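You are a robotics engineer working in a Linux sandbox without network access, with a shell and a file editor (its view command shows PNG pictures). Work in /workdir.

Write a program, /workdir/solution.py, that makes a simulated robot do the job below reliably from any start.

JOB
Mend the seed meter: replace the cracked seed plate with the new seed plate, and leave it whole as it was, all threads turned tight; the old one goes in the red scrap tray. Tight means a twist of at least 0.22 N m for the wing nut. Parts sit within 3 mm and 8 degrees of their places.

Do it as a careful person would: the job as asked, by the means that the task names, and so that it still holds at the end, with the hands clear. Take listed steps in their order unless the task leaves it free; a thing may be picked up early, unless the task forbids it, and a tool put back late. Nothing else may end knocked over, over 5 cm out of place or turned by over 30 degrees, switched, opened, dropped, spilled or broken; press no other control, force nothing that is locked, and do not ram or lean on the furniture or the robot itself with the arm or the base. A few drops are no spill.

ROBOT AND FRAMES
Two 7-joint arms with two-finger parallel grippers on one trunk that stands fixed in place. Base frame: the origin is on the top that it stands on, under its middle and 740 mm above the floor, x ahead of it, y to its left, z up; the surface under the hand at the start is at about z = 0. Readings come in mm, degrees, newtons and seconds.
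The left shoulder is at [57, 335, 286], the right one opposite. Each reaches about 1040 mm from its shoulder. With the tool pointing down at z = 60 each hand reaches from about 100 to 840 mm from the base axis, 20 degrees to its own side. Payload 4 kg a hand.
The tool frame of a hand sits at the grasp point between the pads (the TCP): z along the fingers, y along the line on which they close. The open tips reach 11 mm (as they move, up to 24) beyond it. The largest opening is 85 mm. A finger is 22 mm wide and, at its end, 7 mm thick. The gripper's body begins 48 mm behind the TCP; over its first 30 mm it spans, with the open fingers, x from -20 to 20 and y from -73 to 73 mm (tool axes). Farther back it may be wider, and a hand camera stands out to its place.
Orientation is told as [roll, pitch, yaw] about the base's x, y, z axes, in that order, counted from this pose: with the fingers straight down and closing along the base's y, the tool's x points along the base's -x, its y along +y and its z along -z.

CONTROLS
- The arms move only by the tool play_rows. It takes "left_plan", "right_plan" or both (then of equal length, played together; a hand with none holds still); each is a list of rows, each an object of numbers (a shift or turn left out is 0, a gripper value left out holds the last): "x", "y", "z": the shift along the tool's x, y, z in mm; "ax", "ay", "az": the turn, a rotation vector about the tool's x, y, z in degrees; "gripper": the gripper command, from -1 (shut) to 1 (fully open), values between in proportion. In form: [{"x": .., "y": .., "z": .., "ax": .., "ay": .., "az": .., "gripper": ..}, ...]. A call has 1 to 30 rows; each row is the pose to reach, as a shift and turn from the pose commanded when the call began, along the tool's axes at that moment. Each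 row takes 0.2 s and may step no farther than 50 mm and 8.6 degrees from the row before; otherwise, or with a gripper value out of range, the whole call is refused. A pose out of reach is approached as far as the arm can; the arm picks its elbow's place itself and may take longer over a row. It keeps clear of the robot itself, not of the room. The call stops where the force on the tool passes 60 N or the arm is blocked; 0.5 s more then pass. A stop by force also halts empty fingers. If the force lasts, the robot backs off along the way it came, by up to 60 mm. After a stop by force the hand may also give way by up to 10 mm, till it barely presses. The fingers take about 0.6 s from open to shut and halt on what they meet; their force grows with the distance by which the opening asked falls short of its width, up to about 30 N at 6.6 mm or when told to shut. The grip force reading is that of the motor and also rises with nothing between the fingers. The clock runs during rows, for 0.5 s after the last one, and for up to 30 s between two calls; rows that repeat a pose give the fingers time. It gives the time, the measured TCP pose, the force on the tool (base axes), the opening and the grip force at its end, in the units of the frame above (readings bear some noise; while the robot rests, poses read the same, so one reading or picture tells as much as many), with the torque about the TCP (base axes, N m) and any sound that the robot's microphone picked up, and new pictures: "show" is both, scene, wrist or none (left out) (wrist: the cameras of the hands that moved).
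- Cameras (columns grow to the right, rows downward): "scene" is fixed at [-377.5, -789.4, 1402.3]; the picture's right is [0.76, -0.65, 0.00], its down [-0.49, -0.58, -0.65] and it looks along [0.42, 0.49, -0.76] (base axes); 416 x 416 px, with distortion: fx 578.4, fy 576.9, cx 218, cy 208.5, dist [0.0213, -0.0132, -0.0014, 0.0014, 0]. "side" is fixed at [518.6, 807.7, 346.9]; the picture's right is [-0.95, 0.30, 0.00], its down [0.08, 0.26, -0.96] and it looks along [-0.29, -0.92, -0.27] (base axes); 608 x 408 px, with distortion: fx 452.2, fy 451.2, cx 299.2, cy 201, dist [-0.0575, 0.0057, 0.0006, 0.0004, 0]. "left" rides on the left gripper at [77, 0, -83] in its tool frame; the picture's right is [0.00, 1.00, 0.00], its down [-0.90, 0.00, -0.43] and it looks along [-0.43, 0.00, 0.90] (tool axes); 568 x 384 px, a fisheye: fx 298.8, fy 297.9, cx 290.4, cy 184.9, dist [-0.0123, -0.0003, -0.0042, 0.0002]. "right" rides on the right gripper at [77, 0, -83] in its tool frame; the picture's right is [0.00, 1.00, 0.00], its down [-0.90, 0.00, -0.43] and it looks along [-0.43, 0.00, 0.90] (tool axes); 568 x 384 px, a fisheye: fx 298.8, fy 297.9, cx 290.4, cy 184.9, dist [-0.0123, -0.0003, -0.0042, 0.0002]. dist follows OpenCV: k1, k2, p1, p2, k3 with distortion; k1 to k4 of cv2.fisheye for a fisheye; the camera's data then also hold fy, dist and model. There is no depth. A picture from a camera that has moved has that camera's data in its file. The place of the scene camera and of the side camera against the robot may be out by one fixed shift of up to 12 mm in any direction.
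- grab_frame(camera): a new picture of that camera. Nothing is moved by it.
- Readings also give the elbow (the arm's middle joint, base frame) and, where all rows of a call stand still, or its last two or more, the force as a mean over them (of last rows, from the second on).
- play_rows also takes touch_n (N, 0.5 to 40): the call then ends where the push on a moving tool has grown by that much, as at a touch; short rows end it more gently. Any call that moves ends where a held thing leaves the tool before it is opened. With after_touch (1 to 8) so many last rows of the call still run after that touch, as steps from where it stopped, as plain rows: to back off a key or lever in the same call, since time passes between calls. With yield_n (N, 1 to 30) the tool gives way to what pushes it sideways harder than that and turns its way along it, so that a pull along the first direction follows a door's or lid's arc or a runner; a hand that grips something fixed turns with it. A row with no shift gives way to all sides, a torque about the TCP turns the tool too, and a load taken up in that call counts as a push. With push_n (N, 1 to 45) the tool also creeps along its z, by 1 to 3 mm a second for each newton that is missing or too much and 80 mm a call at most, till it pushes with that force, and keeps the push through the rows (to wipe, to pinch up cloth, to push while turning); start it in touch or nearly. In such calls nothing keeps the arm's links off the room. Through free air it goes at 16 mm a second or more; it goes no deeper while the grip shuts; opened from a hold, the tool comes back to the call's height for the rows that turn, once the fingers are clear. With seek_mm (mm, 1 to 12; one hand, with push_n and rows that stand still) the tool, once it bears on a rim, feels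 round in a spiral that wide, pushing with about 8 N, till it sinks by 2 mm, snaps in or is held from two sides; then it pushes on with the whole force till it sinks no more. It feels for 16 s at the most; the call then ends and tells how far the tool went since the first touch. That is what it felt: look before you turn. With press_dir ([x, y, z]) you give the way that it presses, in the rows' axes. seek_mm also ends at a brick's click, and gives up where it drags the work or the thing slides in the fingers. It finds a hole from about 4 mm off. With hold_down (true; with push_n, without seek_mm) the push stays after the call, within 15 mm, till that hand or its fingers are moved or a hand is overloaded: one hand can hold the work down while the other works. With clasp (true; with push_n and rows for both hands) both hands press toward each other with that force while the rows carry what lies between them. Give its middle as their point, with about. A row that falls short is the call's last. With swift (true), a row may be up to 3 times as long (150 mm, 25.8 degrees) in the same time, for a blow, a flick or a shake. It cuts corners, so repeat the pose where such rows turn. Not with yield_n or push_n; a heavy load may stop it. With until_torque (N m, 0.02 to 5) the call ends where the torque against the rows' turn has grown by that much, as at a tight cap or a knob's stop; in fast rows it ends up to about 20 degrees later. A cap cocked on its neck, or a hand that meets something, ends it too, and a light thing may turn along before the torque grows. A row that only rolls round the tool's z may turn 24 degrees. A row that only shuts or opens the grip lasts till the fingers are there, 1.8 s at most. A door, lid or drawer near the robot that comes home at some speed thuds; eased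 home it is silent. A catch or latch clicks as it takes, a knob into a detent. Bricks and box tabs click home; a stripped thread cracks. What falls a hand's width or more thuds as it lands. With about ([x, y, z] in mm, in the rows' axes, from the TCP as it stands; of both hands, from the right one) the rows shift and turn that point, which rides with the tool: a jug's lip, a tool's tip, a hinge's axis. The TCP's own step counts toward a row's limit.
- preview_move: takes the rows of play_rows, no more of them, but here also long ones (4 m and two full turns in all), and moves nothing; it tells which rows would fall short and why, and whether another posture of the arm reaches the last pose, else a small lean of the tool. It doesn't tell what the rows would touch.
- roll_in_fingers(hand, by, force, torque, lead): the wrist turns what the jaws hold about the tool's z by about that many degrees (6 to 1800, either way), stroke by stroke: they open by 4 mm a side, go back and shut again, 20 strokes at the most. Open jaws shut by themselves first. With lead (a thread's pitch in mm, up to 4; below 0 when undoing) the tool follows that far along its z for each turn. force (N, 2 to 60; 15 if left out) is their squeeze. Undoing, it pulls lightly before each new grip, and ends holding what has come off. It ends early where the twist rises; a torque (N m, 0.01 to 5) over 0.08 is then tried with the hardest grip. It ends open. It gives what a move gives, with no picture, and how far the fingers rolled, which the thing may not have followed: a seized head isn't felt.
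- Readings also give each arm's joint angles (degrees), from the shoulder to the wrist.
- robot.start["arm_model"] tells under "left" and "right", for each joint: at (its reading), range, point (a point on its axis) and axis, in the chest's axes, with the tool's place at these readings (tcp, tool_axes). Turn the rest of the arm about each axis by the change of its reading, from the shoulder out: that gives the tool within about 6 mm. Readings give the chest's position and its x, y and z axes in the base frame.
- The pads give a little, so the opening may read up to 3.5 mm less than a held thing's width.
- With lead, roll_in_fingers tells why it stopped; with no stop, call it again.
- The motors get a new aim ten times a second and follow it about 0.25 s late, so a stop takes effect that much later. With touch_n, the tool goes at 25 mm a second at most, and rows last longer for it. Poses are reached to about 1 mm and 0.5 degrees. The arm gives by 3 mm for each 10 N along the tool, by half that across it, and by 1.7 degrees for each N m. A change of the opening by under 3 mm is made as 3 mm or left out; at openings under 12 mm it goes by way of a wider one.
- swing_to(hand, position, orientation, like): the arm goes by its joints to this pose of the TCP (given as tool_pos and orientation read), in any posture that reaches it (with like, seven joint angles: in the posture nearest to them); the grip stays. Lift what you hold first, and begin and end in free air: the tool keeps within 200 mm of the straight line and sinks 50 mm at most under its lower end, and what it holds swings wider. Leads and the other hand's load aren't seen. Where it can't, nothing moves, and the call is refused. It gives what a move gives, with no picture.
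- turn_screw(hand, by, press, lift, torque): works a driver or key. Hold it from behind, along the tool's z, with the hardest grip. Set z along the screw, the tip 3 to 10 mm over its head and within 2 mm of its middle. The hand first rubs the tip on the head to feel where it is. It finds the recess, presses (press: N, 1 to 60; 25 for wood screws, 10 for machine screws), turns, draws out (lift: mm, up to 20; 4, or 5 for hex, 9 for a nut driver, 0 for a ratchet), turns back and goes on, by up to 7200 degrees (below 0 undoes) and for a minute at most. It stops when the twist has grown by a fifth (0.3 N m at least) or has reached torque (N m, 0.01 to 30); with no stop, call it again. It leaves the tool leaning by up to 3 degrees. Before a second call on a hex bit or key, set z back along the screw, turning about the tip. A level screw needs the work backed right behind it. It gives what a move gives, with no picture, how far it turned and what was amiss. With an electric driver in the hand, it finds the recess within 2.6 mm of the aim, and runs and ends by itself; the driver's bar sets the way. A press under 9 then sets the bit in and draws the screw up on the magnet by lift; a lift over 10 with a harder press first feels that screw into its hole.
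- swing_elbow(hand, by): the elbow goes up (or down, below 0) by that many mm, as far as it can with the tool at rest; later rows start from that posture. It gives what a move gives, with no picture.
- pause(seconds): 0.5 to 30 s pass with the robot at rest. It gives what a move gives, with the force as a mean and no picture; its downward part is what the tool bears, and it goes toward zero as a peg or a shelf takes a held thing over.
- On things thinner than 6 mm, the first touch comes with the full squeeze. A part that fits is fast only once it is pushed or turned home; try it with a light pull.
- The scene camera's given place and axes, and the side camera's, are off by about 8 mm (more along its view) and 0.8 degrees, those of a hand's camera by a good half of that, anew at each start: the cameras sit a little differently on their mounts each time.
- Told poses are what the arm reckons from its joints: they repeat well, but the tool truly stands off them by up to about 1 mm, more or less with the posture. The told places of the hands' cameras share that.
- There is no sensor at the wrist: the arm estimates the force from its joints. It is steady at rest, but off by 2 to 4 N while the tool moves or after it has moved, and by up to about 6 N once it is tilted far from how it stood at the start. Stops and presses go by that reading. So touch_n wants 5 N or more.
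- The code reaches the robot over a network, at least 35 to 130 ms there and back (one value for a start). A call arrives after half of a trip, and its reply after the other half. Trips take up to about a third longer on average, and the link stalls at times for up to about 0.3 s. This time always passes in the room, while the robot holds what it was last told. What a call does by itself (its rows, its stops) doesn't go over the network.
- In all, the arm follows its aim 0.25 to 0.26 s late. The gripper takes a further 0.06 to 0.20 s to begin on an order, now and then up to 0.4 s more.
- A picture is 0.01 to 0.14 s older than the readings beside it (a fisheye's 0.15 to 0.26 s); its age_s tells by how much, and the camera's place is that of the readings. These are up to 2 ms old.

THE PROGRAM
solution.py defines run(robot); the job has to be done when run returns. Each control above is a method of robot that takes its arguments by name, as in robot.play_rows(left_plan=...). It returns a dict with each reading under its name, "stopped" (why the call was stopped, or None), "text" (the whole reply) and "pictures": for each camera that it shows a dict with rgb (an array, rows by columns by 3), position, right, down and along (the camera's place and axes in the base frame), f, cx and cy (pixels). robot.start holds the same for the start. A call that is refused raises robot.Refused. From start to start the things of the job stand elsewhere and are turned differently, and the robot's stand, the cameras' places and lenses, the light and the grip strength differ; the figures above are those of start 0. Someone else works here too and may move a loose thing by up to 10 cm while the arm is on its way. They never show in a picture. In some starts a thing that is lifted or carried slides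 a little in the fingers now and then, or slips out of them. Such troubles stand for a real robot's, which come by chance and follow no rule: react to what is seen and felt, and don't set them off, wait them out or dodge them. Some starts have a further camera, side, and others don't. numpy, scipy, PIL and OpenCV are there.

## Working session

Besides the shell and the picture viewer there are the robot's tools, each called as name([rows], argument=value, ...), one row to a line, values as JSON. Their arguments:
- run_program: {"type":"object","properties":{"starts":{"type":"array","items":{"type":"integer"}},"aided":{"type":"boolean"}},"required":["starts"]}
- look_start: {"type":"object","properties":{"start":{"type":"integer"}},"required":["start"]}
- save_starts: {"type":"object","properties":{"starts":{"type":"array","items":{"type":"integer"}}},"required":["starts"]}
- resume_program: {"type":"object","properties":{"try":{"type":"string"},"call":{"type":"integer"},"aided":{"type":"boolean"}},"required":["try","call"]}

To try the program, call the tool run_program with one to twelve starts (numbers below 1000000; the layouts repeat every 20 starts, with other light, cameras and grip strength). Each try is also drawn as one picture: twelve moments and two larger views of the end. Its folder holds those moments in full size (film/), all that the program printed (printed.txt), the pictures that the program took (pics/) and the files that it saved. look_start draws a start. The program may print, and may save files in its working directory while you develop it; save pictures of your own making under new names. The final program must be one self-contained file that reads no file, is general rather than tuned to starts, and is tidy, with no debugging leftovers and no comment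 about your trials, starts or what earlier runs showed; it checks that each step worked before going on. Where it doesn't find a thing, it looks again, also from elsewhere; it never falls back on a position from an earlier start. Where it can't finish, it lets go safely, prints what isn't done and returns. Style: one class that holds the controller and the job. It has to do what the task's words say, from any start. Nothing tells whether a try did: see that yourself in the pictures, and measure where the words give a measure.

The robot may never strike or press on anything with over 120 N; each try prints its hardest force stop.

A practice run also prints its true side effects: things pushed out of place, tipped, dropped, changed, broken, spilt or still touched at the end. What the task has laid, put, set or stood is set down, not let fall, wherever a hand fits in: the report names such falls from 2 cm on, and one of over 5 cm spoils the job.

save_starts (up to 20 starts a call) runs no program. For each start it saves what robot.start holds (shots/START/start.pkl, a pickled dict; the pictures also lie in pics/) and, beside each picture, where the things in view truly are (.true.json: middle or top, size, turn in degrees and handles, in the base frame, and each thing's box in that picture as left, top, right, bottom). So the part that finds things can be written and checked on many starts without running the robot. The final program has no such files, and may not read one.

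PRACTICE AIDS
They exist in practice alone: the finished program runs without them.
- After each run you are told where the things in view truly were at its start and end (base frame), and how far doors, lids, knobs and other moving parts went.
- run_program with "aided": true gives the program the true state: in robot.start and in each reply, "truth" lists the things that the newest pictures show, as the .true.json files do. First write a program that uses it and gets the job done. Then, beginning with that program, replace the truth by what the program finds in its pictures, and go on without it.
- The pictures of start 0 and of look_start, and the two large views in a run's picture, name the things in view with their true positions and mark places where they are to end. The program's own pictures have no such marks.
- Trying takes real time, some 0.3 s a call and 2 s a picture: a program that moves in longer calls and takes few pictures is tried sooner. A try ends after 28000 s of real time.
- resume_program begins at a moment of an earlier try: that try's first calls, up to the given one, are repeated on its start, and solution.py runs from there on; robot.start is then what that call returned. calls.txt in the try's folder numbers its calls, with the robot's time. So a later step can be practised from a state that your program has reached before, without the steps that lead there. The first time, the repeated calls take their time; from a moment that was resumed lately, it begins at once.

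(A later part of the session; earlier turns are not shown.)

```bash
cd /workdir && sed -n 1,420p src/d_job.py
```

```text
# ---------------------------------------------------------------- the controller and the job

CRUISE = 170.0          # TCP height at which an empty hand passes over the meter
HIGH = 390.0            # TCP height above everything on the bench
CARRY = 102.0           # height of a carried part's underside
LOOK = 45.0             # how far above a grip the hand takes its last look
STOP_TORQUE = 0.35      # ends a tightening stroke, N m
PROOF_TORQUE = 0.42     # the nut has to bear this, N m
GOOD_MATCH = 0.6
TIME_LIMIT = 1500.0


class SeedMeterJob:
    """A step that goes wrong raises RuntimeError; it is then begun again from a new look."""

    def __init__(self, robot):
        self.robot = robot
        self.state = dict(robot.start)
        self.deadline = self.state['time_s'] + TIME_LIMIT
        self.arms = {hand: self.arm_sizes(hand) for hand in ('left', 'right')}
        self.hand = 'left'
        self.mounts = {}        # each hand camera's true seat, once measured
        self.view = None
        self.places = {}        # where the things were last seen
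        self.lost = set()       # things that may no longer be there
        self.held = None
        self.hold = None        # the held part's pose in the tool frame
        self.failed_grips = []
        self.seen_bare = np.zeros(BENCH_GRID.shape[:2], bool)
        self.seen_covered = self.seen_bare.copy()
        self.clutter = room_map(self.seen_covered)

    # ------------------------------------------------------------ the job

    def run(self):
        steps = [
            ('survey the bench', self.survey),
            ('take off the wing nut', lambda: self.take_off('nut')),
            ('take off the cone', lambda: self.take_off('cone')),
            ('take off the brush', lambda: self.take_off('brush')),
            ('put the cracked plate in the scrap tray', self.scrap_old_plate),
            ('fit the new plate', lambda: self.fit('new plate')),
            ('fit the brush', lambda: self.fit('brush')),
            ('fit the cone', lambda: self.fit('cone')),
            ('put on the wing nut', lambda: self.fit('nut')),
            ('tighten the wing nut', self.tighten_nut),
            ('check the work', self.inspect),
        ]
        for number, (title, step) in enumerate(steps):
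            if not self.persist(title, step):
                print('Not done:', ', '.join(title for title, _ in steps[number:]))
                break
        else:
            print('The seed meter is mended.')
        self.deadline = self.state['time_s'] + 120
        self.persist('withdraw the hand', lambda: self.move(self.aloft(self.tool())))

    def persist(self, title, step, attempts=7):
        for _ in range(attempts):
            try:
                self.free_hand()
                step()
                return True
            except RuntimeError as trouble:
                print(f'{title}: {trouble}')
            except TimeoutError as trouble:
                print(f'{title}: {trouble}')
                break
        return False

    def survey(self):
        """Clears the view, finds the meter, the tray and the new plate, and gauges the camera."""
        for self.hand in ('right', 'left'):
            self.move(at_height(self.tool(), max(HIGH, self.tool()[2, 3])) @ shift(x=20), opening=85)
            if self.hand == 'right':
                self.swing(self.parked())
        self.find('meter')
        overview = self.view
        self.gauge_camera()
        overview = mounted(overview, self.mounts[self.hand])
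        for name in ('tray', 'new plate'):
            if not self.spot(overview, name):
                self.find(name)
        self.chart(overview)
        for name in ('old plate', 'brush', 'cone', 'nut'):
            self.places[name] = self.seat(name)
        if not self.track(self.view, 'nut'):
            raise RuntimeError('the wing nut is not seen on the meter')

    def take_off(self, name):
        self.bring(name, self.parking_goals, self.is_aside)

    def scrap_old_plate(self):
        self.find('tray')
        self.bring('old plate', self.tray_goals, self.is_in_tray)

    def fit(self, name):
        self.bring(name, self.seat_goals, self.is_seated)

    def inspect(self):
        self.find('tray')
        if not (self.spot(self.view, 'old plate') and self.is_in_tray('old plate')):
            self.lost.add('old plate')
            self.bring('old plate', self.tray_goals, self.is_in_tray)
        for name in ('new plate', 'brush', 'cone', 'nut'):
            if not self.track(self.view, name):
                self.find(name)
            if not self.is_seated(name):
                raise RuntimeError(f'the {name} is not in its place')

    # ------------------------------------------------------------ where things belong

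    def seat(self, name):
        return self.places['meter'] @ THINGS[name].seat

    def is_seated(self, name):
        """Whether the part is in its place; the nut may still be anywhere on its thread."""
        offset = inverse(self.seat(name)) @ self.places[name]
        highest = THREAD_LENGTH + 3 if name == 'nut' else 2.5
        turned = 0 if name in ('nut', 'cone') else wrapped(yaw_of(offset), THINGS[name].symmetry)
        return (np.hypot(*offset[:2, 3]) < 2.5 and -3 < offset[2, 3] < highest
                and tilt_of(offset) < 6 and abs(turned) < 8)

    def is_aside(self, name):
        points = carried(self.places[name], THINGS[name].shape.points)
        return all(abs(carried(inverse(self.places[other]), points)[:, :2]).max(axis=1).min() > half
                   for other, half in (('meter', 95), ('tray', 80)))

    def is_in_tray(self, name):
        offset = inverse(self.places['tray']) @ self.places[name]
        return abs(offset[:2, 3]).max() < 30 and offset[2, 3] < TRAY_FLOOR + 4 and tilt_of(offset) < 6

    def seat_goals(self, name):
        """Goals are (pose, cost)."""
        step = 30 if name in ('nut', 'cone') else THINGS[name].symmetry
        return [(self.seat(name) @ turn(z=yaw), 0.0) for yaw in range(0, 360, step)]

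    def tray_goals(self, name):
        return [(shift(*carried(self.places['tray'], np.array([x, y, TRAY_FLOOR])))
                 @ turn(z=yaw_of(self.places[name]) + yaw), math.hypot(x, y) / 5)
                for x, y, yaw in itertools.product((-10, 0, 10), (-10, 0, 10), (0, -30, 30, -60, 60))]

    def parking_goals(self, name):
        """Bare spots of bench in the latest picture, near the part and with room for the fingers."""
        room = room_map(~bench_map(self.view, 'bench')[0])[::3, ::3].ravel()
        spots = BENCH_GRID[::3, ::3].reshape(-1, 3)
        middle = THINGS[name].patch[2][0]
        needed = np.linalg.norm(THINGS[name].shape.points[:, :2] - [middle, 0], axis=1).max() + 8
        costs = (np.linalg.norm(spots - self.places[name][:3, 3], axis=1) / 10
                 + np.maximum(0, needed + 30 - room) / 2 + np.where(room < needed, np.inf, 0))
        goals = []
        for _ in range(8):
            best = costs.argmin()
            if np.isfinite(costs[best]):
                goals += [(shift(*spots[best]) @ turn(z=yaw_of(self.places[name]) + yaw) @ shift(x=-middle),
                           costs[best]) for yaw in (0, -30, 30, -60, 60)]
            costs[np.linalg.norm(spots - spots[best], axis=1) < 40] = np.inf
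        return goals

    # ------------------------------------------------------------ moving a part

    def bring(self, name, goals, arrived):
        """Takes the part to one of its goals, and sees that it has arrived."""
        if name in self.lost:
            self.find(name)
        if arrived(name):
            return
        if name == 'nut' and self.is_seated(name):
            self.unscrew_nut()
            goal = self.best_goal(goals(name))
        else:
            plan = self.approach(name, goals)
            self.grasp(name, plan.pick)
            self.lift(name)
            goal = plan.goal
        self.carry(goal)
        if goal[2, 3] > 2 * TRAY_FLOOR:
            self.insert(goal)
        else:
            self.set_down(goal)
        self.release()
        if not self.track(self.look(), name):
            self.find(name)
        if not arrived(name):
            raise RuntimeError(f'the {name} has not arrived')

    def approach(self, name, goals):
        """Hovers over the part until a new look finds it where the plan expects it."""
        for _ in range(5):
            before = self.places[name]
            if self.view is None or not goals(name):
                self.travel(self.lookout(before))
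                self.look()
            plan = self.plan(name, goals(name))
            self.use(plan.hand)
            self.travel(shift(z=LOOK) @ plan.pick, THINGS[name].room)
            if not self.spot(self.look(), name):
                self.find(name)
            change = between(before, self.places[name])
            if np.linalg.norm(change[:3]) < 10 and np.linalg.norm(change[3:]) < 10:
                plan.pick = self.places[name] @ plan.grip
                return plan
        raise RuntimeError(f'the {name} does not stay where it is seen')

    def grasp(self, name, pick):
        item = THINGS[name]
        self.lost.add(name)
        self.move(shift(z=LOOK - 15) @ pick)
        self.move(pick, pace=5, settle=1, touch_n=8)
        if np.linalg.norm(self.tool()[:3, 3] - pick[:3, 3]) > 2.5:
            self.failed_grips.append(pick)
            raise RuntimeError(f'the fingers met something on the way to the {name}')
        self.grip(0)
        if not -2.5 < self.opening() - item.width < 6:
            raise RuntimeError(f'the fingers missed the {name}')

    def lift(self, name):
        """Measures how the part sits in the fingers, and raises it."""
        view = self.look()
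        merit, pose = fine_pose(view, THINGS[name], self.places[name], (2, 2, 0.5, 1, 1, 5), self.others(name))
        self.held, self.hold = name, inverse(view.tool) @ (pose if merit > GOOD_MATCH else self.places[name])
        self.move(shift(z=max(0, CARRY - self.load()[2, 3])) @ self.tool(), pace=15)

    def carry(self, goal):
        self.look_at_load()
        self.move(at_height(goal, CARRY) @ inverse(self.hold), pace=25, settle=2)

    def set_down(self, goal):
        self.move(shift(z=32) @ goal @ inverse(self.hold), pace=20, settle=2)
        self.look_at_load()
        self.move(shift(z=14) @ goal @ inverse(self.hold), pace=10)
        self.move(shift(z=-2) @ goal @ inverse(self.hold), pace=3, touch_n=6)
        if self.load()[2, 3] > goal[2, 3] + 4:
            raise RuntimeError(f'the {self.held} met something on the way down')

    def insert(self, goal):
        """Lowers the held part on to its stud, shaft or pins."""
        on_meter = inverse(self.places['meter']) @ goal
        home = goal[2, 3] + (THREAD_LENGTH if self.held == 'nut' else 0)
        entries = THINGS[self.held].entries
        for attempt in range(4):
            for entry in entries:
                self.line_up(on_meter, entry + 4)
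            self.move(shift(z=home - 2 - self.load()[2, 3]) @ self.tool(), pace=4, touch_n=7)
            if attempt > 0 and self.load()[2, 3] > home + 2.5:
                down = self.tool()[:3, :3].T @ [0, 0, -1]
                self.play([np.zeros(6)] * 2, push_n=9, seek_mm=3, press_dir=down.round(4).tolist())
            if self.load()[2, 3] < home + 2.5:
                return
            entries = entries[-1:]
            self.move(shift(z=max(0, entries[0] + 5 - self.load()[2, 3])) @ self.tool(), pace=10, settle=2)
        raise RuntimeError(f'the {self.held} does not go home')

    def line_up(self, on_meter, height):
        """Brings the held part over its seat, judging part and meter in the same picture."""
        self.move(shift(z=height - self.load()[2, 3]) @ self.tool(), pace=4, settle=2, touch_n=8)
        for _ in range(4):
            self.look_at_load()
            self.track_meter(self.view)
            goal = at_height(self.places['meter'] @ on_meter, height)
            if self.held in ('nut', 'cone'):
                goal = goal @ turn(z=yaw_of(inverse(goal) @ self.load()))
            error = between(goal, self.load())
            if np.hypot(*error[:2]) < 0.3 and np.linalg.norm(error[3:]) < 0.8:
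                return
            self.move(goal @ inverse(self.hold), pace=5, settle=2)

    def release(self):
        name = self.held
        self.places[name] = self.load()
        self.held = None
        self.grip(THINGS[name].room)
        self.move(shift(z=LOOK + 15) @ self.tool(), pace=20, settle=2)

    def free_hand(self):
        """Sets down what the hand still holds after a trouble, and lifts it clear."""
        if self.held:
            name = self.held
            self.move(shift(z=max(0, CARRY - self.load()[2, 3])) @ self.tool(), pace=15, settle=2)
            self.look_at_load()
            self.places[name] = self.load()
            goal = self.best_goal(self.parking_goals(name))
            self.carry(goal)
            self.set_down(goal)
            self.release()
        elif self.tool()[2, 3] < CRUISE - 5 and self.lost:
            self.grip(max(self.opening() + 12, 54))
            self.move(at_height(self.tool(), CRUISE), pace=20)

    # ------------------------------------------------------------ the wing nut

    def reach_for_nut(self, way):
        """Puts the open fingers round the nut, to turn it clockwise (way 1) or back (way -1)."""
        self.use(min(self.arms, key=lambda hand: self.strain(hand, tool_pose(self.seat('nut')[:3, 3] + [0, 0, 60],
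                                                                             self.free_yaw(hand, self.seat('nut'))))
                     + 5 * (hand != self.hand)))
        self.lost.add('nut')
        self.travel(self.lookout(self.seat('nut'), CRUISE), THINGS['nut'].room)
        self.track_meter(self.look())
        if not (self.spot(self.view, 'nut') and self.is_seated('nut')):
            raise RuntimeError('the wing nut is not seen on the stud')
        self.lost.add('nut')
        nut = self.places['nut']
        position = np.r_[self.places['meter'][:2, 3], nut[2, 3] + THINGS['nut'].floor + tip_length(17)]
        middle = self.free_yaw(self.hand, nut)
        middle += wrapped(yaw_of(nut) - 22.5 * way + 90 - middle, 180)
        self.travel(at_height(tool_pose(position, middle), CRUISE), upright_elbow=True)
        self.twist(-90 * way)
        pick = tool_pose(position, middle + 90 * way)
        self.move(shift(z=LOOK - 15) @ pick, settle=1)
        self.grasp('nut', pick)

    def unscrew_nut(self):
        """Turns the nut back by half turns until it comes away with a light pull."""
        self.reach_for_nut(-1)
        for stroke in range(1, 25):
            start = self.tool()
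            self.twist(-180, rise=THREAD_PITCH / 2 + 2, opening=0)
            if abs(self.opening() - THINGS['nut'].width) > 3:
                raise RuntimeError('the fingers lost the wing nut')
            end = self.tool()
            if end[2, 3] - start[2, 3] > 1.9 or stroke * THREAD_PITCH / 2 > THREAD_LENGTH:
                self.move(shift(z=7) @ end, pace=2, touch_n=7)
                if self.tool()[2, 3] - end[2, 3] > 5.5:
                    break
                self.move(shift(z=2 - self.tool()[2, 3] + end[2, 3]) @ self.tool())
            self.twist(180, rise=-2, opening=THINGS['nut'].room)
        else:
            raise RuntimeError('the wing nut does not come off')
        self.places['nut'] = self.tool() @ inverse(self.tool_grip('nut', 22.5, 0))
        self.lift('nut')
        self.look_at_load()
        self.places['nut'] = self.load()

    def tighten_nut(self):
        """Turns the nut on by half turns until it bears the proof torque."""
        self.reach_for_nut(1)
        depth = max(0.0, self.places['nut'][2, 3] - self.seat('nut')[2, 3]) + 0.5
        for _ in range(20):
            sink = min(depth, THREAD_PITCH / 2)
            depth -= sink
            start, turned = heading_of(self.tool()), 0.0
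            for _ in range(8):
                stopped = self.twist(180 - turned, rise=-sink, opening=0, until_torque=STOP_TORQUE)
                if abs(self.opening() - THINGS['nut'].width - 1) > 4:
                    raise RuntimeError('the fingers lost the wing nut')
                if stopped and self.proof_torque() > PROOF_TORQUE:
                    self.move(at_height(self.tool(), CRUISE), pace=20, settle=2)
                    if not self.track(self.look(), 'nut') or self.places['nut'][2, 3] > self.seat('nut')[2, 3] + 2.5:
                        raise RuntimeError('the wing nut binds before it is down')
                    return
                turned, sink = (start - heading_of(self.tool()) + 60) % 360 - 60, 0.0
                if turned > 165:
                    break
            self.twist(-turned if stopped else -180, opening=THINGS['nut'].room)
        raise RuntimeError('the wing nut does not get tight')

    def proof_torque(self):
        """Turns on a little, and gives the twist that the nut bears until the fingers open."""
        self.play([[0, 0, 0, 0, 0, angle] for angle in (4, 8, 12, 12, 12)])
        bearing = self.reading('wrist_torque')[2]
        self.grip(THINGS['nut'].room)
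        return bearing - self.reading('wrist_torque')[2]

    # ------------------------------------------------------------ choosing a grip

    @staticmethod
    def tool_grip(name, yaw, pitch):
        """The tool's pose on a part, in the part's frame."""
        item = THINGS[name]
        tips = item.floor + 11 * abs(math.sin(math.radians(pitch)))
        return tool_pose((0, 0, tips), yaw, pitch) @ shift(z=-tip_length(item.width))

    def plan(self, name, goals):
        """The hand, grip and goal that give the easiest reach and the most room."""
        place, options = self.places[name], []
        for hand, yaw, pitch in itertools.product(self.arms, THINGS[name].grips, (0, -8, 8, -16, 16, -24, 24)):
            grip = self.tool_grip(name, yaw, pitch)
            pick = place @ grip
            cost = (self.strain(hand, pick) + 1.5 * abs(pitch) + 25 * (hand != self.hand)
                    + abs(wrapped(heading_of(pick) - heading_of(self.tool()))) / 30
                    + 60 * sum(np.linalg.norm(between(pick, failed)) < 15 for failed in self.failed_grips))
            if np.isfinite(cost):
                options += [SimpleNamespace(hand=hand, grip=grip, pick=pick, goal=goal,
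                                            cost=cost + extra + self.carry_cost(hand, pick, goal @ grip))
                            for goal, extra in goals]
        return self.roomiest(name, options, lambda option: (option.pick, option.goal @ option.grip))

    def best_goal(self, goals):
        """The easiest of the goals for the part that is held."""
        options = [SimpleNamespace(goal=goal, cost=extra + self.carry_cost(self.hand, self.tool(),
                                                                           goal @ inverse(self.hold)))
                   for goal, extra in goals]
        return self.roomiest(self.held, options, lambda option: (option.goal @ inverse(self.hold),)).goal

    def roomiest(self, name, options, poses_of):
        points = np.vstack([hand_shape(THINGS[name].room).points, hand_shape(THINGS[name].width).points[::3],
                            WRIST.points])
        best, least, known = None, np.inf, {}
        for option in sorted(options, key=lambda option: option.cost)[:400]:
            if option.cost >= least:
                break
            cost = option.cost
            for pose in poses_of(option):
                if pose.tobytes() not in known:
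                    known[pose.tobytes()] = self.crowding(name, carried(pose, points))
                cost += known[pose.tobytes()]
            if cost < least:
                best, least = option, cost
        if best is None:
            raise RuntimeError(f'no way is seen to move the {name}')
        return best

    def crowding(self, name, points):
        """A cost for how near these points of the hand come to anything but the part."""
        columns = [(ARM_COLUMN, shift(*arm.shoulder[:2])) for arm in self.arms.values()]
        gaps = [gap_to(shape, pose, points) for shape, pose in self.others(name) + columns]
        gaps.append((map_values(self.clutter, points) + 0.2 * points[:, 2]).min() - 15)
        return sum(20 * max(0.0, 1 - gap) + max(0.0, 12 - gap) for gap in gaps)
```

```bash
cd /workdir && sed -n 421,1000p src/d_job.py
```

```text
    def carry_cost(self, hand, start, end):
        turned = abs(wrapped(heading_of(end) - heading_of(start)))
        rolled = abs(self.posture(hand, end)[1][6] - self.posture(hand, start)[1][6])
        if max(turned, rolled) > 130:
            return np.inf
        return self.strain(hand, end) + turned / 8

    # ------------------------------------------------------------ seeing

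    def look(self):
        picture = self.call('grab_frame', camera=self.hand)['pictures'][self.hand]
        self.view = mounted(make_view(picture, self.tool(), self.opening()), self.mounts.get(self.hand, np.eye(4)))
        return self.view

    def others(self, name):
        """The (shape, pose) of what else is known to be about."""
        things = [(THINGS[other].shape, pose) for other, pose in self.places.items()
                  if other not in (name, self.held) and other not in self.lost]
        if self.held not in (None, name):
            things.append((THINGS[self.held].shape, self.load()))
        return things

    def chart(self, view):
        """Adds to the map of what stands on the bench besides the things of the job."""
        bare, in_sight = bench_map(view, 'bench')
        self.seen_bare |= bare
        self.seen_covered |= in_sight & ~hidden_cells(view, self.others(None), 14)
        self.clutter = room_map(self.seen_covered & ~self.seen_bare)

    def note(self, name, match):
        if match[0] < GOOD_MATCH:
            return False
        self.places[name] = match[1]
        self.lost.discard(name)
        return True

    def track(self, view, name):
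        """Looks for the thing close to where it should be."""
        if name not in self.places:
            return False
        item, guess, others = THINGS[name], self.places[name], self.others(name)
        match = fine_pose(view, item, guess, (3, 3, 1.5, 1.5, 1.5, 5), others)
        if match[0] < 0.8:
            merit, pose = resting_pose(view, item, guess, 12, others)
            match = best_of([match, (merit - 0.05, pose)])
        return self.note(name, match)

    def spot(self, view, name):
        """Looks for the thing in all of the picture."""
        item = THINGS[name]
        return self.track(view, name) or self.note(name, best_of(
            resting_pose(view, item, guess, 12, self.others(name))
            for guess in patches(view, item, self.clutter > 0)))

    def find(self, name):
        """Looks for the thing from above its last place, and then from elsewhere."""
        if self.view is not None and name == 'tray' and self.track(self.view, name):
            return
        self.lost.add(name)
        last = [self.lookout(self.places[name], 210, roll) for roll in (0, 90, -90)] if name in self.places else []
        arm = self.arms[self.hand]
        wide = [shift(*arm.shoulder[:2]) @ turn(z=arm.sense * azimuth) @ tool_pose((360, 0, 450), -45 * arm.sense, 20)
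                for azimuth in (45, 5, 80, -30)]
        for pose in last[:1] + wide[:1] + last[1:] + wide[1:]:
            self.travel(pose, 85)
            if self.spot(self.look(), name):
                return
        raise RuntimeError(f'the {name} is nowhere to be seen')

    def track_meter(self, view):
        merit, pose = fine_pose(view, THINGS['meter'], self.places['meter'], (1.5, 1.5, 0.5, 0.02, 0.02, 0.3),
                                self.others('meter'))
        if merit > 0.4:
            self.places['meter'] = pose

    def gauge_camera(self):
        """Measures the camera's seat on the hand, and the meter's place, from three sides."""
        meter, views = self.places['meter'], []
        for roll in (-120, 120, 0):
            self.travel(self.lookout(meter, CRUISE, roll), 85, upright_elbow=True)
            views.append(self.look())

        def scene(numbers):
            pose = shift(*numbers[6:8]) @ start @ turn(z=numbers[8])
            parts = [(THINGS[name].shape, pose @ THINGS[name].seat) for name in ('old plate', 'brush', 'cone')]
            parts = parts if first else self.others('meter')
            return [(mounted(view, motion(numbers[:6])), THINGS['meter'].shape, pose, parts) for view in views]

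        first, fits = not self.mounts, []
        for yaw in range(0, 360, 90 if first else 360):
            start = shift(*meter[:2, 3]) @ turn(z=yaw_of(meter) + yaw)
            numbers, share = fit_edges(scene, (4, 4, 6, 0.5, 0.5, 0.5, 10, 10, 3), (14, 10, 7, 5, 3, 2, 1.5, 1.5))
            view, _, pose, _ = scene(numbers)[-1]
            brush = fine_pose(view, THINGS['brush'], pose @ THINGS['brush'].seat, RESTING)[0] if first else 0
            fits.append((share + brush, share, motion(numbers[:6]), pose))
        _, share, mount, pose = best_of(fits)
        if share < GOOD_MATCH:
            raise RuntimeError('the pictures of the meter do not agree')
        self.mounts[self.hand], self.places['meter'] = mount, pose
        self.view = mounted(self.view, mount)

    def look_at_load(self):
        """Measures how the held part sits in the fingers now."""
        view, item, others = self.look(), THINGS[self.held], self.others(self.held)
        guess = self.load()
        merit, pose = fine_pose(view, item, guess, (0.3, 0.3, 0.3, 0.3, 0.5, 0.5), others, view.tool, (2, 1.5, 1.5))
        change = between(guess, pose)
        if merit < 0.8 or np.linalg.norm(change[:3]) > 0.4 or np.linalg.norm(change[3:]) > 1:
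            leaning = [nudged(guess, (0, 0, 0, 0, angle, 0), view.tool) for angle in range(-30, 31, 5)]
            slides = offset_grid(14, 2, view.tool[:3, 0], view.tool[:3, 2])
            merit, pose = best_of(fine_pose(view, item, start, (3, 1, 3, 1.5, 5, 3), others, view.tool)
                                  for start in [pose, *rough_poses(view, item, leaning, slides, 2, others, 8)])
        if merit > 0.5:
            self.hold = inverse(view.tool) @ pose

    def load(self):
        return self.tool() @ self.hold

    # ------------------------------------------------------------ the arms

    def arm_sizes(self, hand):
        model = self.state['arm_model'][hand]
        points = np.array(model['point']) + self.state['chest position']
        tcp = np.array(model['tcp']) + self.state['chest position']
        upper, fore, wrist = np.linalg.norm(np.diff([points[1], points[3], points[5], tcp], axis=0), axis=1)
        return SimpleNamespace(shoulder=np.r_[points[0, :2], points[1, 2]], upper=upper, fore=fore, wrist=wrist,
                               sense=float(np.sign(model['axis'][0][2])))

    def posture(self, hand, pose):
        """The wrist's distance from the shoulder, and roughly the joint angles with the elbow up."""
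        arm = self.arms[hand]
        x, y, z = pose[:3, 3] - arm.wrist * pose[:3, 2] - arm.shoulder
        distance, azimuth = math.hypot(x, y, z), math.degrees(math.atan2(y, x))
        span = min(max(distance, 200), arm.upper + arm.fore - 1)
        bend = math.degrees(math.acos((span ** 2 - arm.upper ** 2 - arm.fore ** 2) / (2 * arm.upper * arm.fore)))
        lean = math.degrees(math.acos(z / distance)
                            - math.acos((arm.upper ** 2 + span ** 2 - arm.fore ** 2) / (2 * arm.upper * span)))
        roll = wrapped(heading_of(pose) - azimuth - 180)
        return distance, [arm.sense * azimuth, lean, 0.0, bend, 0.0, 180 - lean - bend, arm.sense * roll]

    def strain(self, hand, pose):
        """A cost for working at this pose and up to cruising height; infinite where the arm cannot."""
        near, joints = self.posture(hand, pose)
        far = self.posture(hand, at_height(pose, max(pose[2, 3], CRUISE)))[0]
        if near < 255 or far > 724 or abs(joints[6]) > 160:
            return np.inf
        return max(0, 285 - near) + max(0, far - 690) / 1.5 + max(0, abs(joints[6]) - 125) / 3

    def free_yaw(self, hand, place):
        """The tool's yaw over this place at which the wrist is in the middle of its range."""
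        x, y, _ = place[:3, 3] - self.arms[hand].shoulder
        return math.degrees(math.atan2(y, x)) + 180

    def over(self, place, nearest, farthest, height, yaw):
        """A tool pose at this height, as near above the place as the arm's reach allows."""
        shoulder = self.arms[self.hand].shoulder[:2]
        reach = place[:2, 3] - shoulder
        return tool_pose((*(shoulder + unit(reach) * np.clip(np.linalg.norm(reach), nearest, farthest)), height), yaw)

    def lookout(self, place, height=210, roll=0):
        return self.over(place, 240, 640, height, self.free_yaw(self.hand, place) + roll)

    def aloft(self, pose):
        return self.over(pose, 350, 350, HIGH, heading_of(pose))

    def parked(self):
        arm = self.arms[self.hand]
        return shift(*arm.shoulder[:2]) @ turn(z=-85 * arm.sense) @ tool_pose((300, 0, HIGH), 180 - 90 * arm.sense)

    def use(self, hand):
        if hand != self.hand:
            self.rise()
            self.move(self.aloft(self.tool()))
            self.swing(self.parked())
            self.hand, self.view = hand, None
        if hand not in self.mounts:
            self.gauge_camera()

    def rise(self):
        if self.tool()[2, 3] < CRUISE - 5:
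            self.move(at_height(self.tool(), CRUISE))

    def travel(self, goal, opening=None, upright_elbow=False):
        """Takes the empty hand to the goal, clear of everything, and lets it come to rest."""
        above = at_height(goal, max(goal[2, 3], CRUISE))
        start = self.tool()
        shifted = np.linalg.norm((goal - start)[:2, 3])
        joints, wanted = self.reading('joint angles'), np.array(self.posture(self.hand, above)[1])
        if shifted > 20 or np.linalg.norm(between(start, goal)[3:]) > 20 or upright_elbow:
            self.rise()
            twisted = abs(joints[2]) > (10 if upright_elbow else 40) or abs(joints[6] - wanted[6]) > 70
            if self.tool()[2, 3] > HIGH - 20:
                self.swing(goal if goal[2, 3] > HIGH else self.aloft(goal))
            elif twisted and shifted < 120 and abs(joints[2]) < 60:
                self.swing(above)
            elif twisted or goal[2, 3] > HIGH or not self.is_straight_way(self.tool(), above):
                self.move(self.aloft(self.tool()))
                self.swing(goal if goal[2, 3] > HIGH else self.aloft(goal))
            if np.linalg.norm(between(self.tool(), above)) > 5 and goal[2, 3] < above[2, 3]:
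                self.move(above, opening=opening)
        self.move(goal, opening=opening, settle=2)

    def is_straight_way(self, start, end):
        way = [start @ motion(between(start, end) * share) for share in np.linspace(0, 1, 9)[1:-1]]
        return all(np.isfinite(self.strain(self.hand, pose))
                   and map_values(self.clutter, pose[:3, 3]) > 60 for pose in way)

    # ------------------------------------------------------------ the controls

    def call(self, control, **arguments):
        if self.state['time_s'] > self.deadline:
            raise TimeoutError('the time is up')
        try:
            reply = getattr(self.robot, control)(**arguments)
        except self.robot.Refused as refusal:
            raise RuntimeError(f'{control} was refused: {refusal}') from None
        self.state.update(reply)
        if self.held and self.opening() < THINGS[self.held].width - 8:
            name, self.held = self.held, None
            self.places[name] = self.load()
            self.lost.add(name)
            raise RuntimeError(f'the {name} slipped out of the fingers')
        return reply

    def reading(self, name):
        return np.array(self.state[f'{self.hand}_{name}'], float)

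    def opening(self):
        return float(self.reading('gripper_width'))

    def tool(self):
        pose = shift(*self.reading('tool_pos'))
        pose[:3, :3] = Rotation.from_euler('xyz', self.reading('orientation'), degrees=True).as_matrix()
        return pose @ turn(y=180)

    def play(self, steps, opening=None, **options):
        """Plays rows, each a shift and a rotation vector. Tells whether they were stopped."""
        rows = [dict(zip(('x', 'y', 'z', 'ax', 'ay', 'az'), map(float, step))) for step in steps]
        if opening is not None:
            rows[0]['gripper'] = float(np.clip(opening / 42.5 - 1, -1, 1))
        return bool(self.call('play_rows', **{f'{self.hand}_plan': rows}, **options)['stopped'])

    def grip(self, opening):
        self.play([np.zeros(6)] * 2, opening)

    def twist(self, angle, rise=0.0, opening=None, **options):
        """Sets the fingers, then rolls the tool clockwise about its axis while it rises."""
        count = math.ceil(abs(angle) / 22.6)
        shares = np.arange(0 if opening is not None else 1, count + 1) / count
        return self.play([[0, 0, -rise * share, 0, 0, angle * share] for share in shares], opening, **options)

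    def move(self, goal, pace=45.0, settle=0, opening=None, **options):
        """Goes straight to the goal by rows of pace mm. A touch, if asked for, ends it early."""
        for _ in range(4):
            step = between(self.tool(), goal)
            count = max(1, math.ceil(np.linalg.norm(step[:3]) / pace), math.ceil(np.linalg.norm(step[3:]) / 8))
            shares = np.minimum(np.arange(1, count + settle + 1) / count, 1)[:30]
            stopped = self.play(shares[:, None] * step, opening, **options)
            if stopped or shares[-1] == 1:
                break
        left = between(self.tool(), goal)
        if 'touch_n' not in options and (np.linalg.norm(left[:3]) > 6 or np.linalg.norm(left[3:]) > 4):
            self.failed_grips.append(goal)
            raise RuntimeError(f'the {self.hand} hand did not get where it was sent')

    def swing(self, goal):
        """Goes by the joints to the goal, with the elbow up."""
        angles = Rotation.from_matrix((goal @ turn(y=180))[:3, :3]).as_euler('xyz', degrees=True)
        self.call('swing_to', hand=self.hand, position=goal[:3, 3].tolist(), orientation=angles.tolist(),
                  like=self.posture(self.hand, goal)[1])


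def run(robot):
    SeedMeterJob(robot).run()
```

run_program(starts=[0,5,12], aided=true)

```text
start 0: the program ran to its end; ended at 128 s after 42 calls; force stops 0; side effects: none; picture: runs/010_start0/film.png
truly, at the start (base frame, mm): seed plate middle [243.0, 304.0, 11.0], turned 145.0 degrees; cut-off brush middle [355.0, 50.0, 51.0], turned -90.0 degrees; hub cone middle [290.0, 50.0, 68.0], turned -90.0 degrees; wing nut middle [290.0, 50.0, 89.0], turned -90.0 degrees; cracked seed plate middle [290.0, 50.0, 47.0], turned -90.0 degrees; red scrap tray top [310.0, -240.0, 4.0], turned -90.0 degrees; leaflet middle [601.0, -11.0, 133.0], turned -91.0 degrees; red scrap tray middle [310.0, -240.0, 13.0], turned -90.0 degrees
truly, at the end (base frame, mm): seed plate middle [243.0, 304.0, 11.0], turned 145.0 degrees; cut-off brush middle [355.0, 50.0, 51.0], turned -90.0 degrees; hub cone middle [290.0, 50.0, 68.0], turned -90.0 degrees; wing nut middle [290.0, 50.0, 95.0], turned 90.0 degrees; cracked seed plate middle [290.0, 50.0, 47.0], turned -90.0 degrees; red scrap tray top [310.0, -240.0, 4.0], turned -90.0 degrees; red scrap tray middle [310.0, -240.0, 13.0], turned -90.0 degrees; leaflet middle [601.0, -11.0, 133.0], turned -91.0 degrees
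GUARD
sim 128.2 real 202 calls 43

start 5: the program ran to its end; ended at 128 s after 43 calls; force stops 0; side effects: none; picture: runs/010_start5/film.png
truly, at the start (base frame, mm): seed plate middle [328.0, 414.0, 11.0], turned 171.0 degrees; cut-off brush middle [355.0, 50.0, 51.0], turned -90.0 degrees; hub cone middle [290.0, 50.0, 68.0], turned -90.0 degrees; wing nut middle [290.0, 50.0, 89.0], turned -90.0 degrees; cracked seed plate middle [290.0, 50.0, 47.0], turned -90.0 degrees; red scrap tray top [310.0, -240.0, 4.0], turned -90.0 degrees; leaflet middle [548.0, -14.0, 133.0], turned -97.0 degrees; red scrap tray middle [310.0, -240.0, 13.0], turned -90.0 degrees
truly, at the end (base frame, mm): seed plate middle [328.0, 414.0, 11.0], turned 171.0 degrees; cut-off brush middle [355.0, 50.0, 51.0], turned -90.0 degrees; hub cone middle [290.0, 50.0, 68.0], turned -90.0 degrees; wing nut middle [290.0, 50.0, 94.0], turned -90.0 degrees; cracked seed plate middle [290.0, 50.0, 47.0], turned -90.0 degrees; red scrap tray top [310.0, -240.0, 4.0], turned -90.0 degrees; leaflet middle [548.0, -14.0, 133.0], turned -97.0 degrees; red scrap tray middle [310.0, -240.0, 13.0], turned -90.0 degrees
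GUARD
sim 127.6 real 204 calls 44

start 12: the program ran to its end; ended at 129 s after 39 calls; force stops 0; side effects: meter nut is still touched; picture: runs/010_start12/film.png
truly, at the start (base frame, mm): seed plate middle [14.0, 147.0, 11.0], turned -21.0 degrees; cut-off brush middle [305.0, 100.0, 51.0], turned -90.0 degrees; hub cone middle [240.0, 100.0, 68.0], turned -90.0 degrees; wing nut middle [240.0, 100.0, 89.0], turned -90.0 degrees; cracked seed plate middle [240.0, 100.0, 47.0], turned -90.0 degrees; red scrap tray top [260.0, -190.0, 4.0], turned -90.0 degrees; leaflet middle [491.0, -24.0, 133.0], turned -95.0 degrees; red scrap tray middle [260.0, -190.0, 13.0], turned -90.0 degrees; oil bottle middle [604.0, 720.0, 109.0], turned -113.0 degrees
truly, at the end (base frame, mm): seed plate middle [14.0, 147.0, 11.0], turned -21.0 degrees; cut-off brush middle [305.0, 100.0, 51.0], turned -90.0 degrees; hub cone middle [240.0, 100.0, 68.0], turned -90.0 degrees; wing nut middle [240.0, 100.0, 94.0], turned -91.0 degrees; cracked seed plate middle [240.0, 100.0, 47.0], turned -90.0 degrees; red scrap tray top [260.0, -190.0, 4.0], turned -90.0 degrees; leaflet middle [491.0, -24.0, 133.0], turned -95.0 degrees; red scrap tray middle [260.0, -190.0, 13.0], turned -90.0 degrees
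GUARD
sim 128.6 real 206 calls 40
```

```bash
cd /workdir && cut -c1-260 runs/010_start0/log.txt; echo; cut -c1-260 runs/010_start12/log.txt | head -34
```

```text
== survey the bench 0.0 call 0
1 1.2 survey>move r [432.6 -79.4 390.1] [ 0.1 -0.1  0. ] w 85.1 F [ 0.6  1.7 -0.8] Tz -0.09 J [ 21  20 -20  68   7  93 140]  
2 13.5 survey>swing r [  86.2 -628.3  390. ] [0.1 0.2 4.9] w 85.1 F [ 1.5  1.6 -2.9] Tz -0.01 J [-82  -2   3  93   0  89 -90]  
3 14.5 survey>move l [428.3 306.8 390.1] [ 0.1 -0.2  0. ] w 85.1 F [ 0.6 -0.9  0.8] Tz -0.05 J [-35  12 -49  82   9  90 167]  
4 18.0 survey>find>travel>swing l [314.2  75.6 450.5] [ 0.  19.9 -0.1] w 85.1 F [0.9 0.7 0.9] Tz -0.06 J [ 27  19 -14  61  -9 116 137]  
5 19.1 survey>find>travel>move l [314.2  76.1 449.5] [ 0.  19.9 -0.1] w 85.1 F [0.8 1.1 1.1] Tz 0.02 J [ 26  19 -14  62  -9 115 137]  
6 LOOK survey>find>look>look
   note meter 0.63 [290.  44.   0.] yaw 179.6 tilt 0.0 None
7 23.7 gauge_camera>gauge_camera>travel>swing l [278.7  57.5 389.9] [-0.1  0.2  8.7] w 85.1 F [0.8 0.7 0.5] Tz 0.08 J [ 47   5  -5  86   0  89 120]  
8 25.7 gauge_camera>gauge_camera>travel>move l [291.1  44.7 169.8] [ 0.2 -0.3  8.7] w 85.1 F [-0.8 -2.   0.8] Tz -0.01 J [ 49  18  -3 113   2  49 119]  
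9 LOOK gauge_camera>gauge_camera>look>look
10 38.5 gauge_camera>gauge_camera>travel>swing l [290.1  43.9 169.7] [   0.1   -0.2 -111.5] w 85.1 F [ 1.8 -0.5  1.2] Tz -0.01 J [  53   18    2  113   -1   49 -118]  
11 39.7 gauge_camera>gauge_camera>travel>move l [290.1  44.1 170.5] [   0.1   -0.2 -111. ] w 85.1 F [ 1.  -1.1  0.9] Tz -0.09 J [  53   18    2  113   -1   49 -119]  
12 LOOK gauge_camera>gauge_camera>look>look
13 46.6 gauge_camera>gauge_camera>travel>swing l [290.2  44.1 169.6] [ -0.1   0.  128.8] w 85.1 F [ 0.5 -0.4 -0.6] Tz 0.04 J [ 50  18  -1 113   1  49  -1]  
14 47.8 gauge_camera>gauge_camera>travel>move l [289.7  43.3 170.7] [ -0.2   0.  128.8] w 85.1 F [-0.1 -0.6  0. ] Tz -0.02 J [ 50  18  -1 113   1  49  -1]  
15 LOOK gauge_camera>gauge_camera>look>look
   gauge [ 2.1 -2.9  2.  -0.3  0.4  0.1] [290.3  50.5   0. ] -0.21
   note tray 0.93 [ 310.4 -239.4   -0. ] yaw 89.6 tilt 0.0 ('err', array([ 0.4,  0.5, -0.5]), -90.0, 0)
   note new plate 0.87 [242.2 304.3  -0. ] yaw 54.9 tilt 0.0 ('err', array([-0.8,  0.3, -0. ]), 145.0, 0)
   note nut 0.81 [290.   50.5  78. ] yaw 89.9 tilt 0.0 ('err', array([ 0. ,  0.5, -0. ]), -90.0, 0)
== take off the wing nut 47.8 call 15
16 50.5 unscrew_nut>reach_for_nut>travel>move l [290.   51.  169.5] [  0.3   0.2 129.3] w 54.5 F [ 0.3 -2.9 -1.2] Tz 0.07 J [ 49  17  -1 114   0  48   0]  
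17 LOOK unscrew_nut>reach_for_nut>look>look
   meter [290.3  50.6  -0.1] -0.24
   note nut 0.88 [290.1  50.6  78. ] yaw 89.9 tilt 0.1 ('err', array([ 0.1,  0.6, -0. ]), -90.0, 0)
18 55.2 unscrew_nut>reach_for_nut>travel>swing l [290.1  50.7 170. ] [   0.     0.1 -157.7] w 54.5 F [1.7 0.1 0.2] Tz -0.12 J [ 50  17   0 114   0  49 -73]  
19 56.4 unscrew_nut>reach_for_nut>travel>move l [290.1  50.7 169.9] [   0.     0.1 -157.7] w 54.5 F [1.7 0.  0.2] Tz -0.12 J [ 50  17   0 114   0  49 -73]  
20 58.0 bring>unscrew_nut>reach_for_nut>twist l [291.1  50.9 170.7] [  0.2   0.3 112.3] w 54.5 F [ 2.2 -0.7  1.5] Tz -0.03 J [  3  35 -69 112  38  60 -22]  
21 59.0 bring>unscrew_nut>reach_for_nut>move l [289.2  50.6 135.3] [  0.   -0.5 112.5] w 54.5 F [ 0.4 -0.3 -0.3] Tz -0.03 J [  8  37 -64 115  42  55 -26]  
22 59.7 unscrew_nut>reach_for_nut>grasp>move l [291.   51.  135.7] [ -0.3  -0.1 112.6] w 54.5 F [ 0.4 -0.6 -0.5] Tz -0.1 J [  7  37 -64 115  42  54 -26]  
23 61.7 unscrew_nut>reach_for_nut>grasp>move l [289.7  50.6 105.7] [  0.2   0.2 112.5] w 54.5 F [-0.7 -0.1  0.7] Tz 0.03 J [  9  40 -60 118  46  50 -29]  
24 63.1 unscrew_nut>reach_for_nut>grasp>grip l [290.3  50.1 105.8] [  0.2   0.2 112.6] w 16.8 F [-0.9 -0.1  0.8] Tz 0.0 J [  9  40 -60 118  46  50 -29]  
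25 66.0 take_off>bring>unscrew_nut>twist l [290.3  50.  107.4] [ -0.1  -0.3 -67.3] w 17.2 F [ 1.1  4.3 -2.1] Tz -0.11 J [  98   42   72  121  -50   56 -111]  
26 69.8 take_off>bring>unscrew_nut>twist l [290.8  49.7 106.9] [  0.2   0.3 112.2] w 54.5 F [-0.6 -0.7  0.3] Tz 0.0 J [  9  40 -61 118  46  50 -29]  
27 73.1 take_off>bring>unscrew_nut>twist l [289.8  50.5 108.2] [ -0.2  -0.6 -67.4] w 17.2 F [ 1.6  1.8 -2.6] Tz -0.12 J [  98   41   72  121  -50   56 -110]  
28 76.8 take_off>bring>unscrew_nut>twist l [291.   50.1 107.6] [  0.1   0.4 112.3] w 54.5 F [-0.4 -0.6  0. ] Tz -0.02 J [  9  40 -61 118  46  50 -29]  
29 80.1 take_off>bring>unscrew_nut>twist l [289.7  50.6 108.4] [ -0.1  -0.4 -67.4] w 17.2 F [ 3.4  2.8 -4.1] Tz -0.2 J [  98   41   72  121  -50   56 -110]  
30 83.9 take_off>bring>unscrew_nut>twist l [290.   50.1 108. ] [  0.    0.5 112.4] w 54.5 F [1.  0.1 0.5] Tz 0.02 J [  9  40 -61 118  46  50 -29]  
31 87.2 take_off>bring>unscrew_nut>twist l [290.   50.1 109.4] [ -0.2  -0.5 -67. ] w 17.2 F [ 3.5  0.8 -3. ] Tz -0.11 J [  98   42   73  121  -50   56 -110]  
32 91.0 take_off>bring>unscrew_nut>twist l [290.6  49.6 109. ] [  0.3   0.5 112.3] w 54.5 F [0.1 0.6 2.4] Tz 0.04 J [  9  39 -60 118  45  50 -28]  
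33 94.3 take_off>bring>unscrew_nut>twist l [289.9  50.4 109.9] [ -0.1  -0.4 -67.4] w 17.2 F [ 1.8  3.5 -2.9] Tz -0.08 J [  98   42   73  121  -50   57 -110]  
34 98.1 take_off>bring>unscrew_nut>twist l [290.8  50.  109. ] [  0.2   0.5 112.4] w 54.5 F [-0.2 -0.5  0.4] Tz -0.02 J [ 10  39 -60 118  45  50 -28]  
35 101.6 take_off>bring>unscrew_nut>twist l [290.1  50.4 110.4] [  0.   -0.5 -67.2] w 17.2 F [ 3.6  2.1 -6. ] Tz -0.05 J [  98   42   73  121  -50   57 -110]  
36 105.9 take_off>bring>unscrew_nut>twist l [290.4  49.9 109.6] [ -0.1   0.5 112.2] w 54.5 F [-0.3 -1.4 -1.2] Tz 0.02 J [ 10  39 -60 118  45  50 -28]  
37 109.2 take_off>bring>unscrew_nut>twist l [290.2  50.5 111.1] [ -0.2  -0.5 -67.4] w 17.2 F [ 1.3  3.  -2.1] Tz -0.07 J [  98   42   73  121  -50   57 -110]  
38 113.1 take_off>bring>unscrew_nut>twist l [290.4  49.7 110.5] [  0.2   0.3 112.3] w 54.5 F [2.  0.6 1. ] Tz -0.03 J [ 10  39 -60 117  44  50 -27]  
39 116.4 take_off>bring>unscrew_nut>twist l [289.9  50.5 111.5] [ -0.2  -0.5 -67.4] w 17.2 F [ 3.7  1.7 -3.8] Tz -0.17 J [  98   42   74  121  -50   57 -110]  
40 120.7 take_off>bring>unscrew_nut>twist l [290.3  50.5 111.1] [  0.    0.4 112.4] w 54.5 F [ 0.8 -0.3  0.4] Tz -0.01 J [ 10  38 -60 118  45  50 -27]  
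41 124.3 take_off>bring>unscrew_nut>twist l [290.3  50.  112.2] [ -0.3  -0.6 -67.5] w 17.2 F [ 2.2  3.6 -3.1] Tz -0.19 J [  98   42   74  120  -50   58 -110]  
42 128.2 take_off>bring>unscrew_nut>twist l [290.5  49.7 111.9] [  0.2   0.3 112. ] w 54.5 F [-0.6 -0.4 -0.6] Tz -0.13 J [ 10  38 -59 117  44  50 -26]  
## GUARD
## sim 128.2 real 202 calls 43

== survey the bench 0.0 call 0
1 1.3 survey>move r [355.4 -33.4 390.4] [ 0.   0.  -0.1] w 85.3 F [ 0.6 -1.2 -2.5] Tz 0.02 J [ 40  15  -7  74   2  91 133]  
2 13.2 survey>swing r [  86.4 -629.2  390.3] [-0.1  0.2  5.2] w 85.3 F [ 0.8 -0.4  0. ] Tz 0.01 J [-77  -2   8  93   0  89 -90]  
3 14.2 survey>move l [449.5 406.  390.7] [ 0.  -0.1  0. ] w 85.3 F [0.1 0.  1. ] Tz 0.04 J [  13   12   32   79   -6   90 -162]  
4 29.9 survey>find>travel>swing l [314.5  75.5 449.3] [ 0.3 19.8  0.3] w 85.3 F [-0.8  0.3  2.5] Tz -0.11 J [ 26  19 -14  61  -9 115 136]  
5 31.1 survey>find>travel>move l [315.   74.8 450.3] [-0.4 20.1 -0.4] w 85.3 F [-0.3 -0.6  1. ] Tz -0.09 J [ 26  19 -14  61  -9 115 137]  
6 LOOK survey>find>look>look
   note meter 0.78 [231.7  98.6   0.1] yaw -180.0 tilt 0.0 None
7 35.6 gauge_camera>gauge_camera>travel>swing l [268.3  48.9 390.1] [ 0.  -0.1  6.4] w 85.3 F [-0.7 -1.5  2.1] Tz 0.15 J [ 50   5  -4  86   0  89 120]  
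8 37.8 gauge_camera>gauge_camera>travel>move l [231.3  98.4 170.5] [0.  0.1 6.9] w 85.3 F [ 0.3 -1.8  3. ] Tz 0.06 J [ 51   9  -3 126   0  45 119]  
9 LOOK gauge_camera>gauge_camera>look>look
10 50.6 gauge_camera>gauge_camera>travel>swing l [232.   98.6 169.6] [   0.     0.1 -113.6] w 85.3 F [-2.3 -0.9  2.5] Tz 0.09 J [  54    9    1  126    0   45 -119]  
11 51.8 gauge_camera>gauge_camera>travel>move l [231.8  98.6 170.7] [   0.     0.1 -113.1] w 85.3 F [-2.8 -0.2  0. ] Tz 0.03 J [  54    9    1  126    0   45 -120]  
12 LOOK gauge_camera>gauge_camera>look>look
13 58.7 gauge_camera>gauge_camera>travel>swing l [231.5  98.5 169.8] [  0.    0.1 126.7] w 85.3 F [-0.7 -1.3  2.8] Tz -0.07 J [ 51   9  -3 126   1  45  -1]  
14 59.8 gauge_camera>gauge_camera>travel>move l [231.5  98.5 169.8] [  0.    0.1 126.7] w 85.3 F [-0.6 -1.2  2.9] Tz -0.06 J [ 51   9  -3 126   1  45  -1]  
15 LOOK gauge_camera>gauge_camera>look>look
   gauge [ 3.4  3.2  0.5 -0.4  0.  -0.1] [239.8 100.5   0. ] 0.16
   note tray 0.93 [ 262.3 -185.9   -0. ] yaw 0.3 tilt 0.0 ('err', array([ 2.3,  4.1, -0.5]), -90.0, 0)
   note new plate 0.83 [ 12.6 148.8  -0. ] yaw 9.3 tilt 0.0 ('err', array([-1.4,  1.8, -0. ]), -21.0, 0)
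   note nut 0.82 [240.  100.4  78. ] yaw 90.1 tilt 0.0 ('err', array([ 0. ,  0.4, -0. ]), -90.0, 0)
== take off the wing nut 59.8 call 15
16 62.6 unscrew_nut>reach_for_nut>travel>move l [240.1 101.1 170.3] [ -0.1  -0.2 127.9] w 54.5 F [-1.4 -1.8  3.6] Tz -0.11 J [ 50  10  -2 125   1  46   0]  
17 LOOK unscrew_nut>reach_for_nut>look>look
   meter [239.6 100.4   0.2] 0.10
   note nut 0.91 [239.7 100.3  78. ] yaw 90.0 tilt 0.1 ('err', array([-0.3,  0.3, -0. ]), -90.0, 0)
18 67.2 unscrew_nut>reach_for_nut>travel>swing l [239.7  99.8 169.9] [   0.1   -0.2 -157.7] w 54.5 F [ 0.5 -1.7  3.1] Tz -0.01 J [ 54   9   3 126  -1  45 -73]  
19 68.4 unscrew_nut>reach_for_nut>travel>move l [239.2 100.9 170. ] [   0.1    0.3 -157.2] w 54.5 F [-0.3 -1.1  0.6] Tz 0.01 J [ 55   9   4 126   0  45 -74]  
20 70.2 bring>unscrew_nut>reach_for_nut>twist l [240.2 101.7 170.5] [ -0.5   0.2 112.5] w 54.5 F [-0.9  0.3  2.1] Tz -0.02 J [ -1  21 -66 124  26  50 -14]  
21 71.1 bring>unscrew_nut>reach_for_nut>move l [238.3  99.8 135.5] [  0.3  -0.4 112.7] w 54.5 F [ 0.8 -0.3  3.5] Tz 0.11 J [  6  25 -60 127  32  44 -19]  
22 71.9 unscrew_nut>reach_for_nut>grasp>move l [240.  100.9 136.1] [ -0.1   0.1 112.7] w 54.5 F [-1.7 -1.5  1.7] Tz 0.03 J [  6  25 -60 127  32  44 -19]  
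23 74.0 unscrew_nut>reach_for_nut>grasp>move l [239.7  99.9 106.1] [  0.    0.  112.7] w 54.5 F [-2.2 -0.8  0.8] Tz 0.02 J [ 12  28 -53 130  38  39 -25]  
24 75.6 unscrew_nut>reach_for_nut>grasp>grip l [240.3 100.2 106.4] [ -0.2   0.  112.8] w 16.8 F [0.7 0.7 0.4] Tz 0.02 J [ 12  28 -53 130  38  39 -25]  
25 78.4 take_off>bring>unscrew_nut>twist l [240.1 100.  107.5] [  0.1   0.  -67.4] w 17.1 F [2.2 0.6 0. ] Tz -0.01 J [ 106   38   79  133  -50   52 -106]  
```

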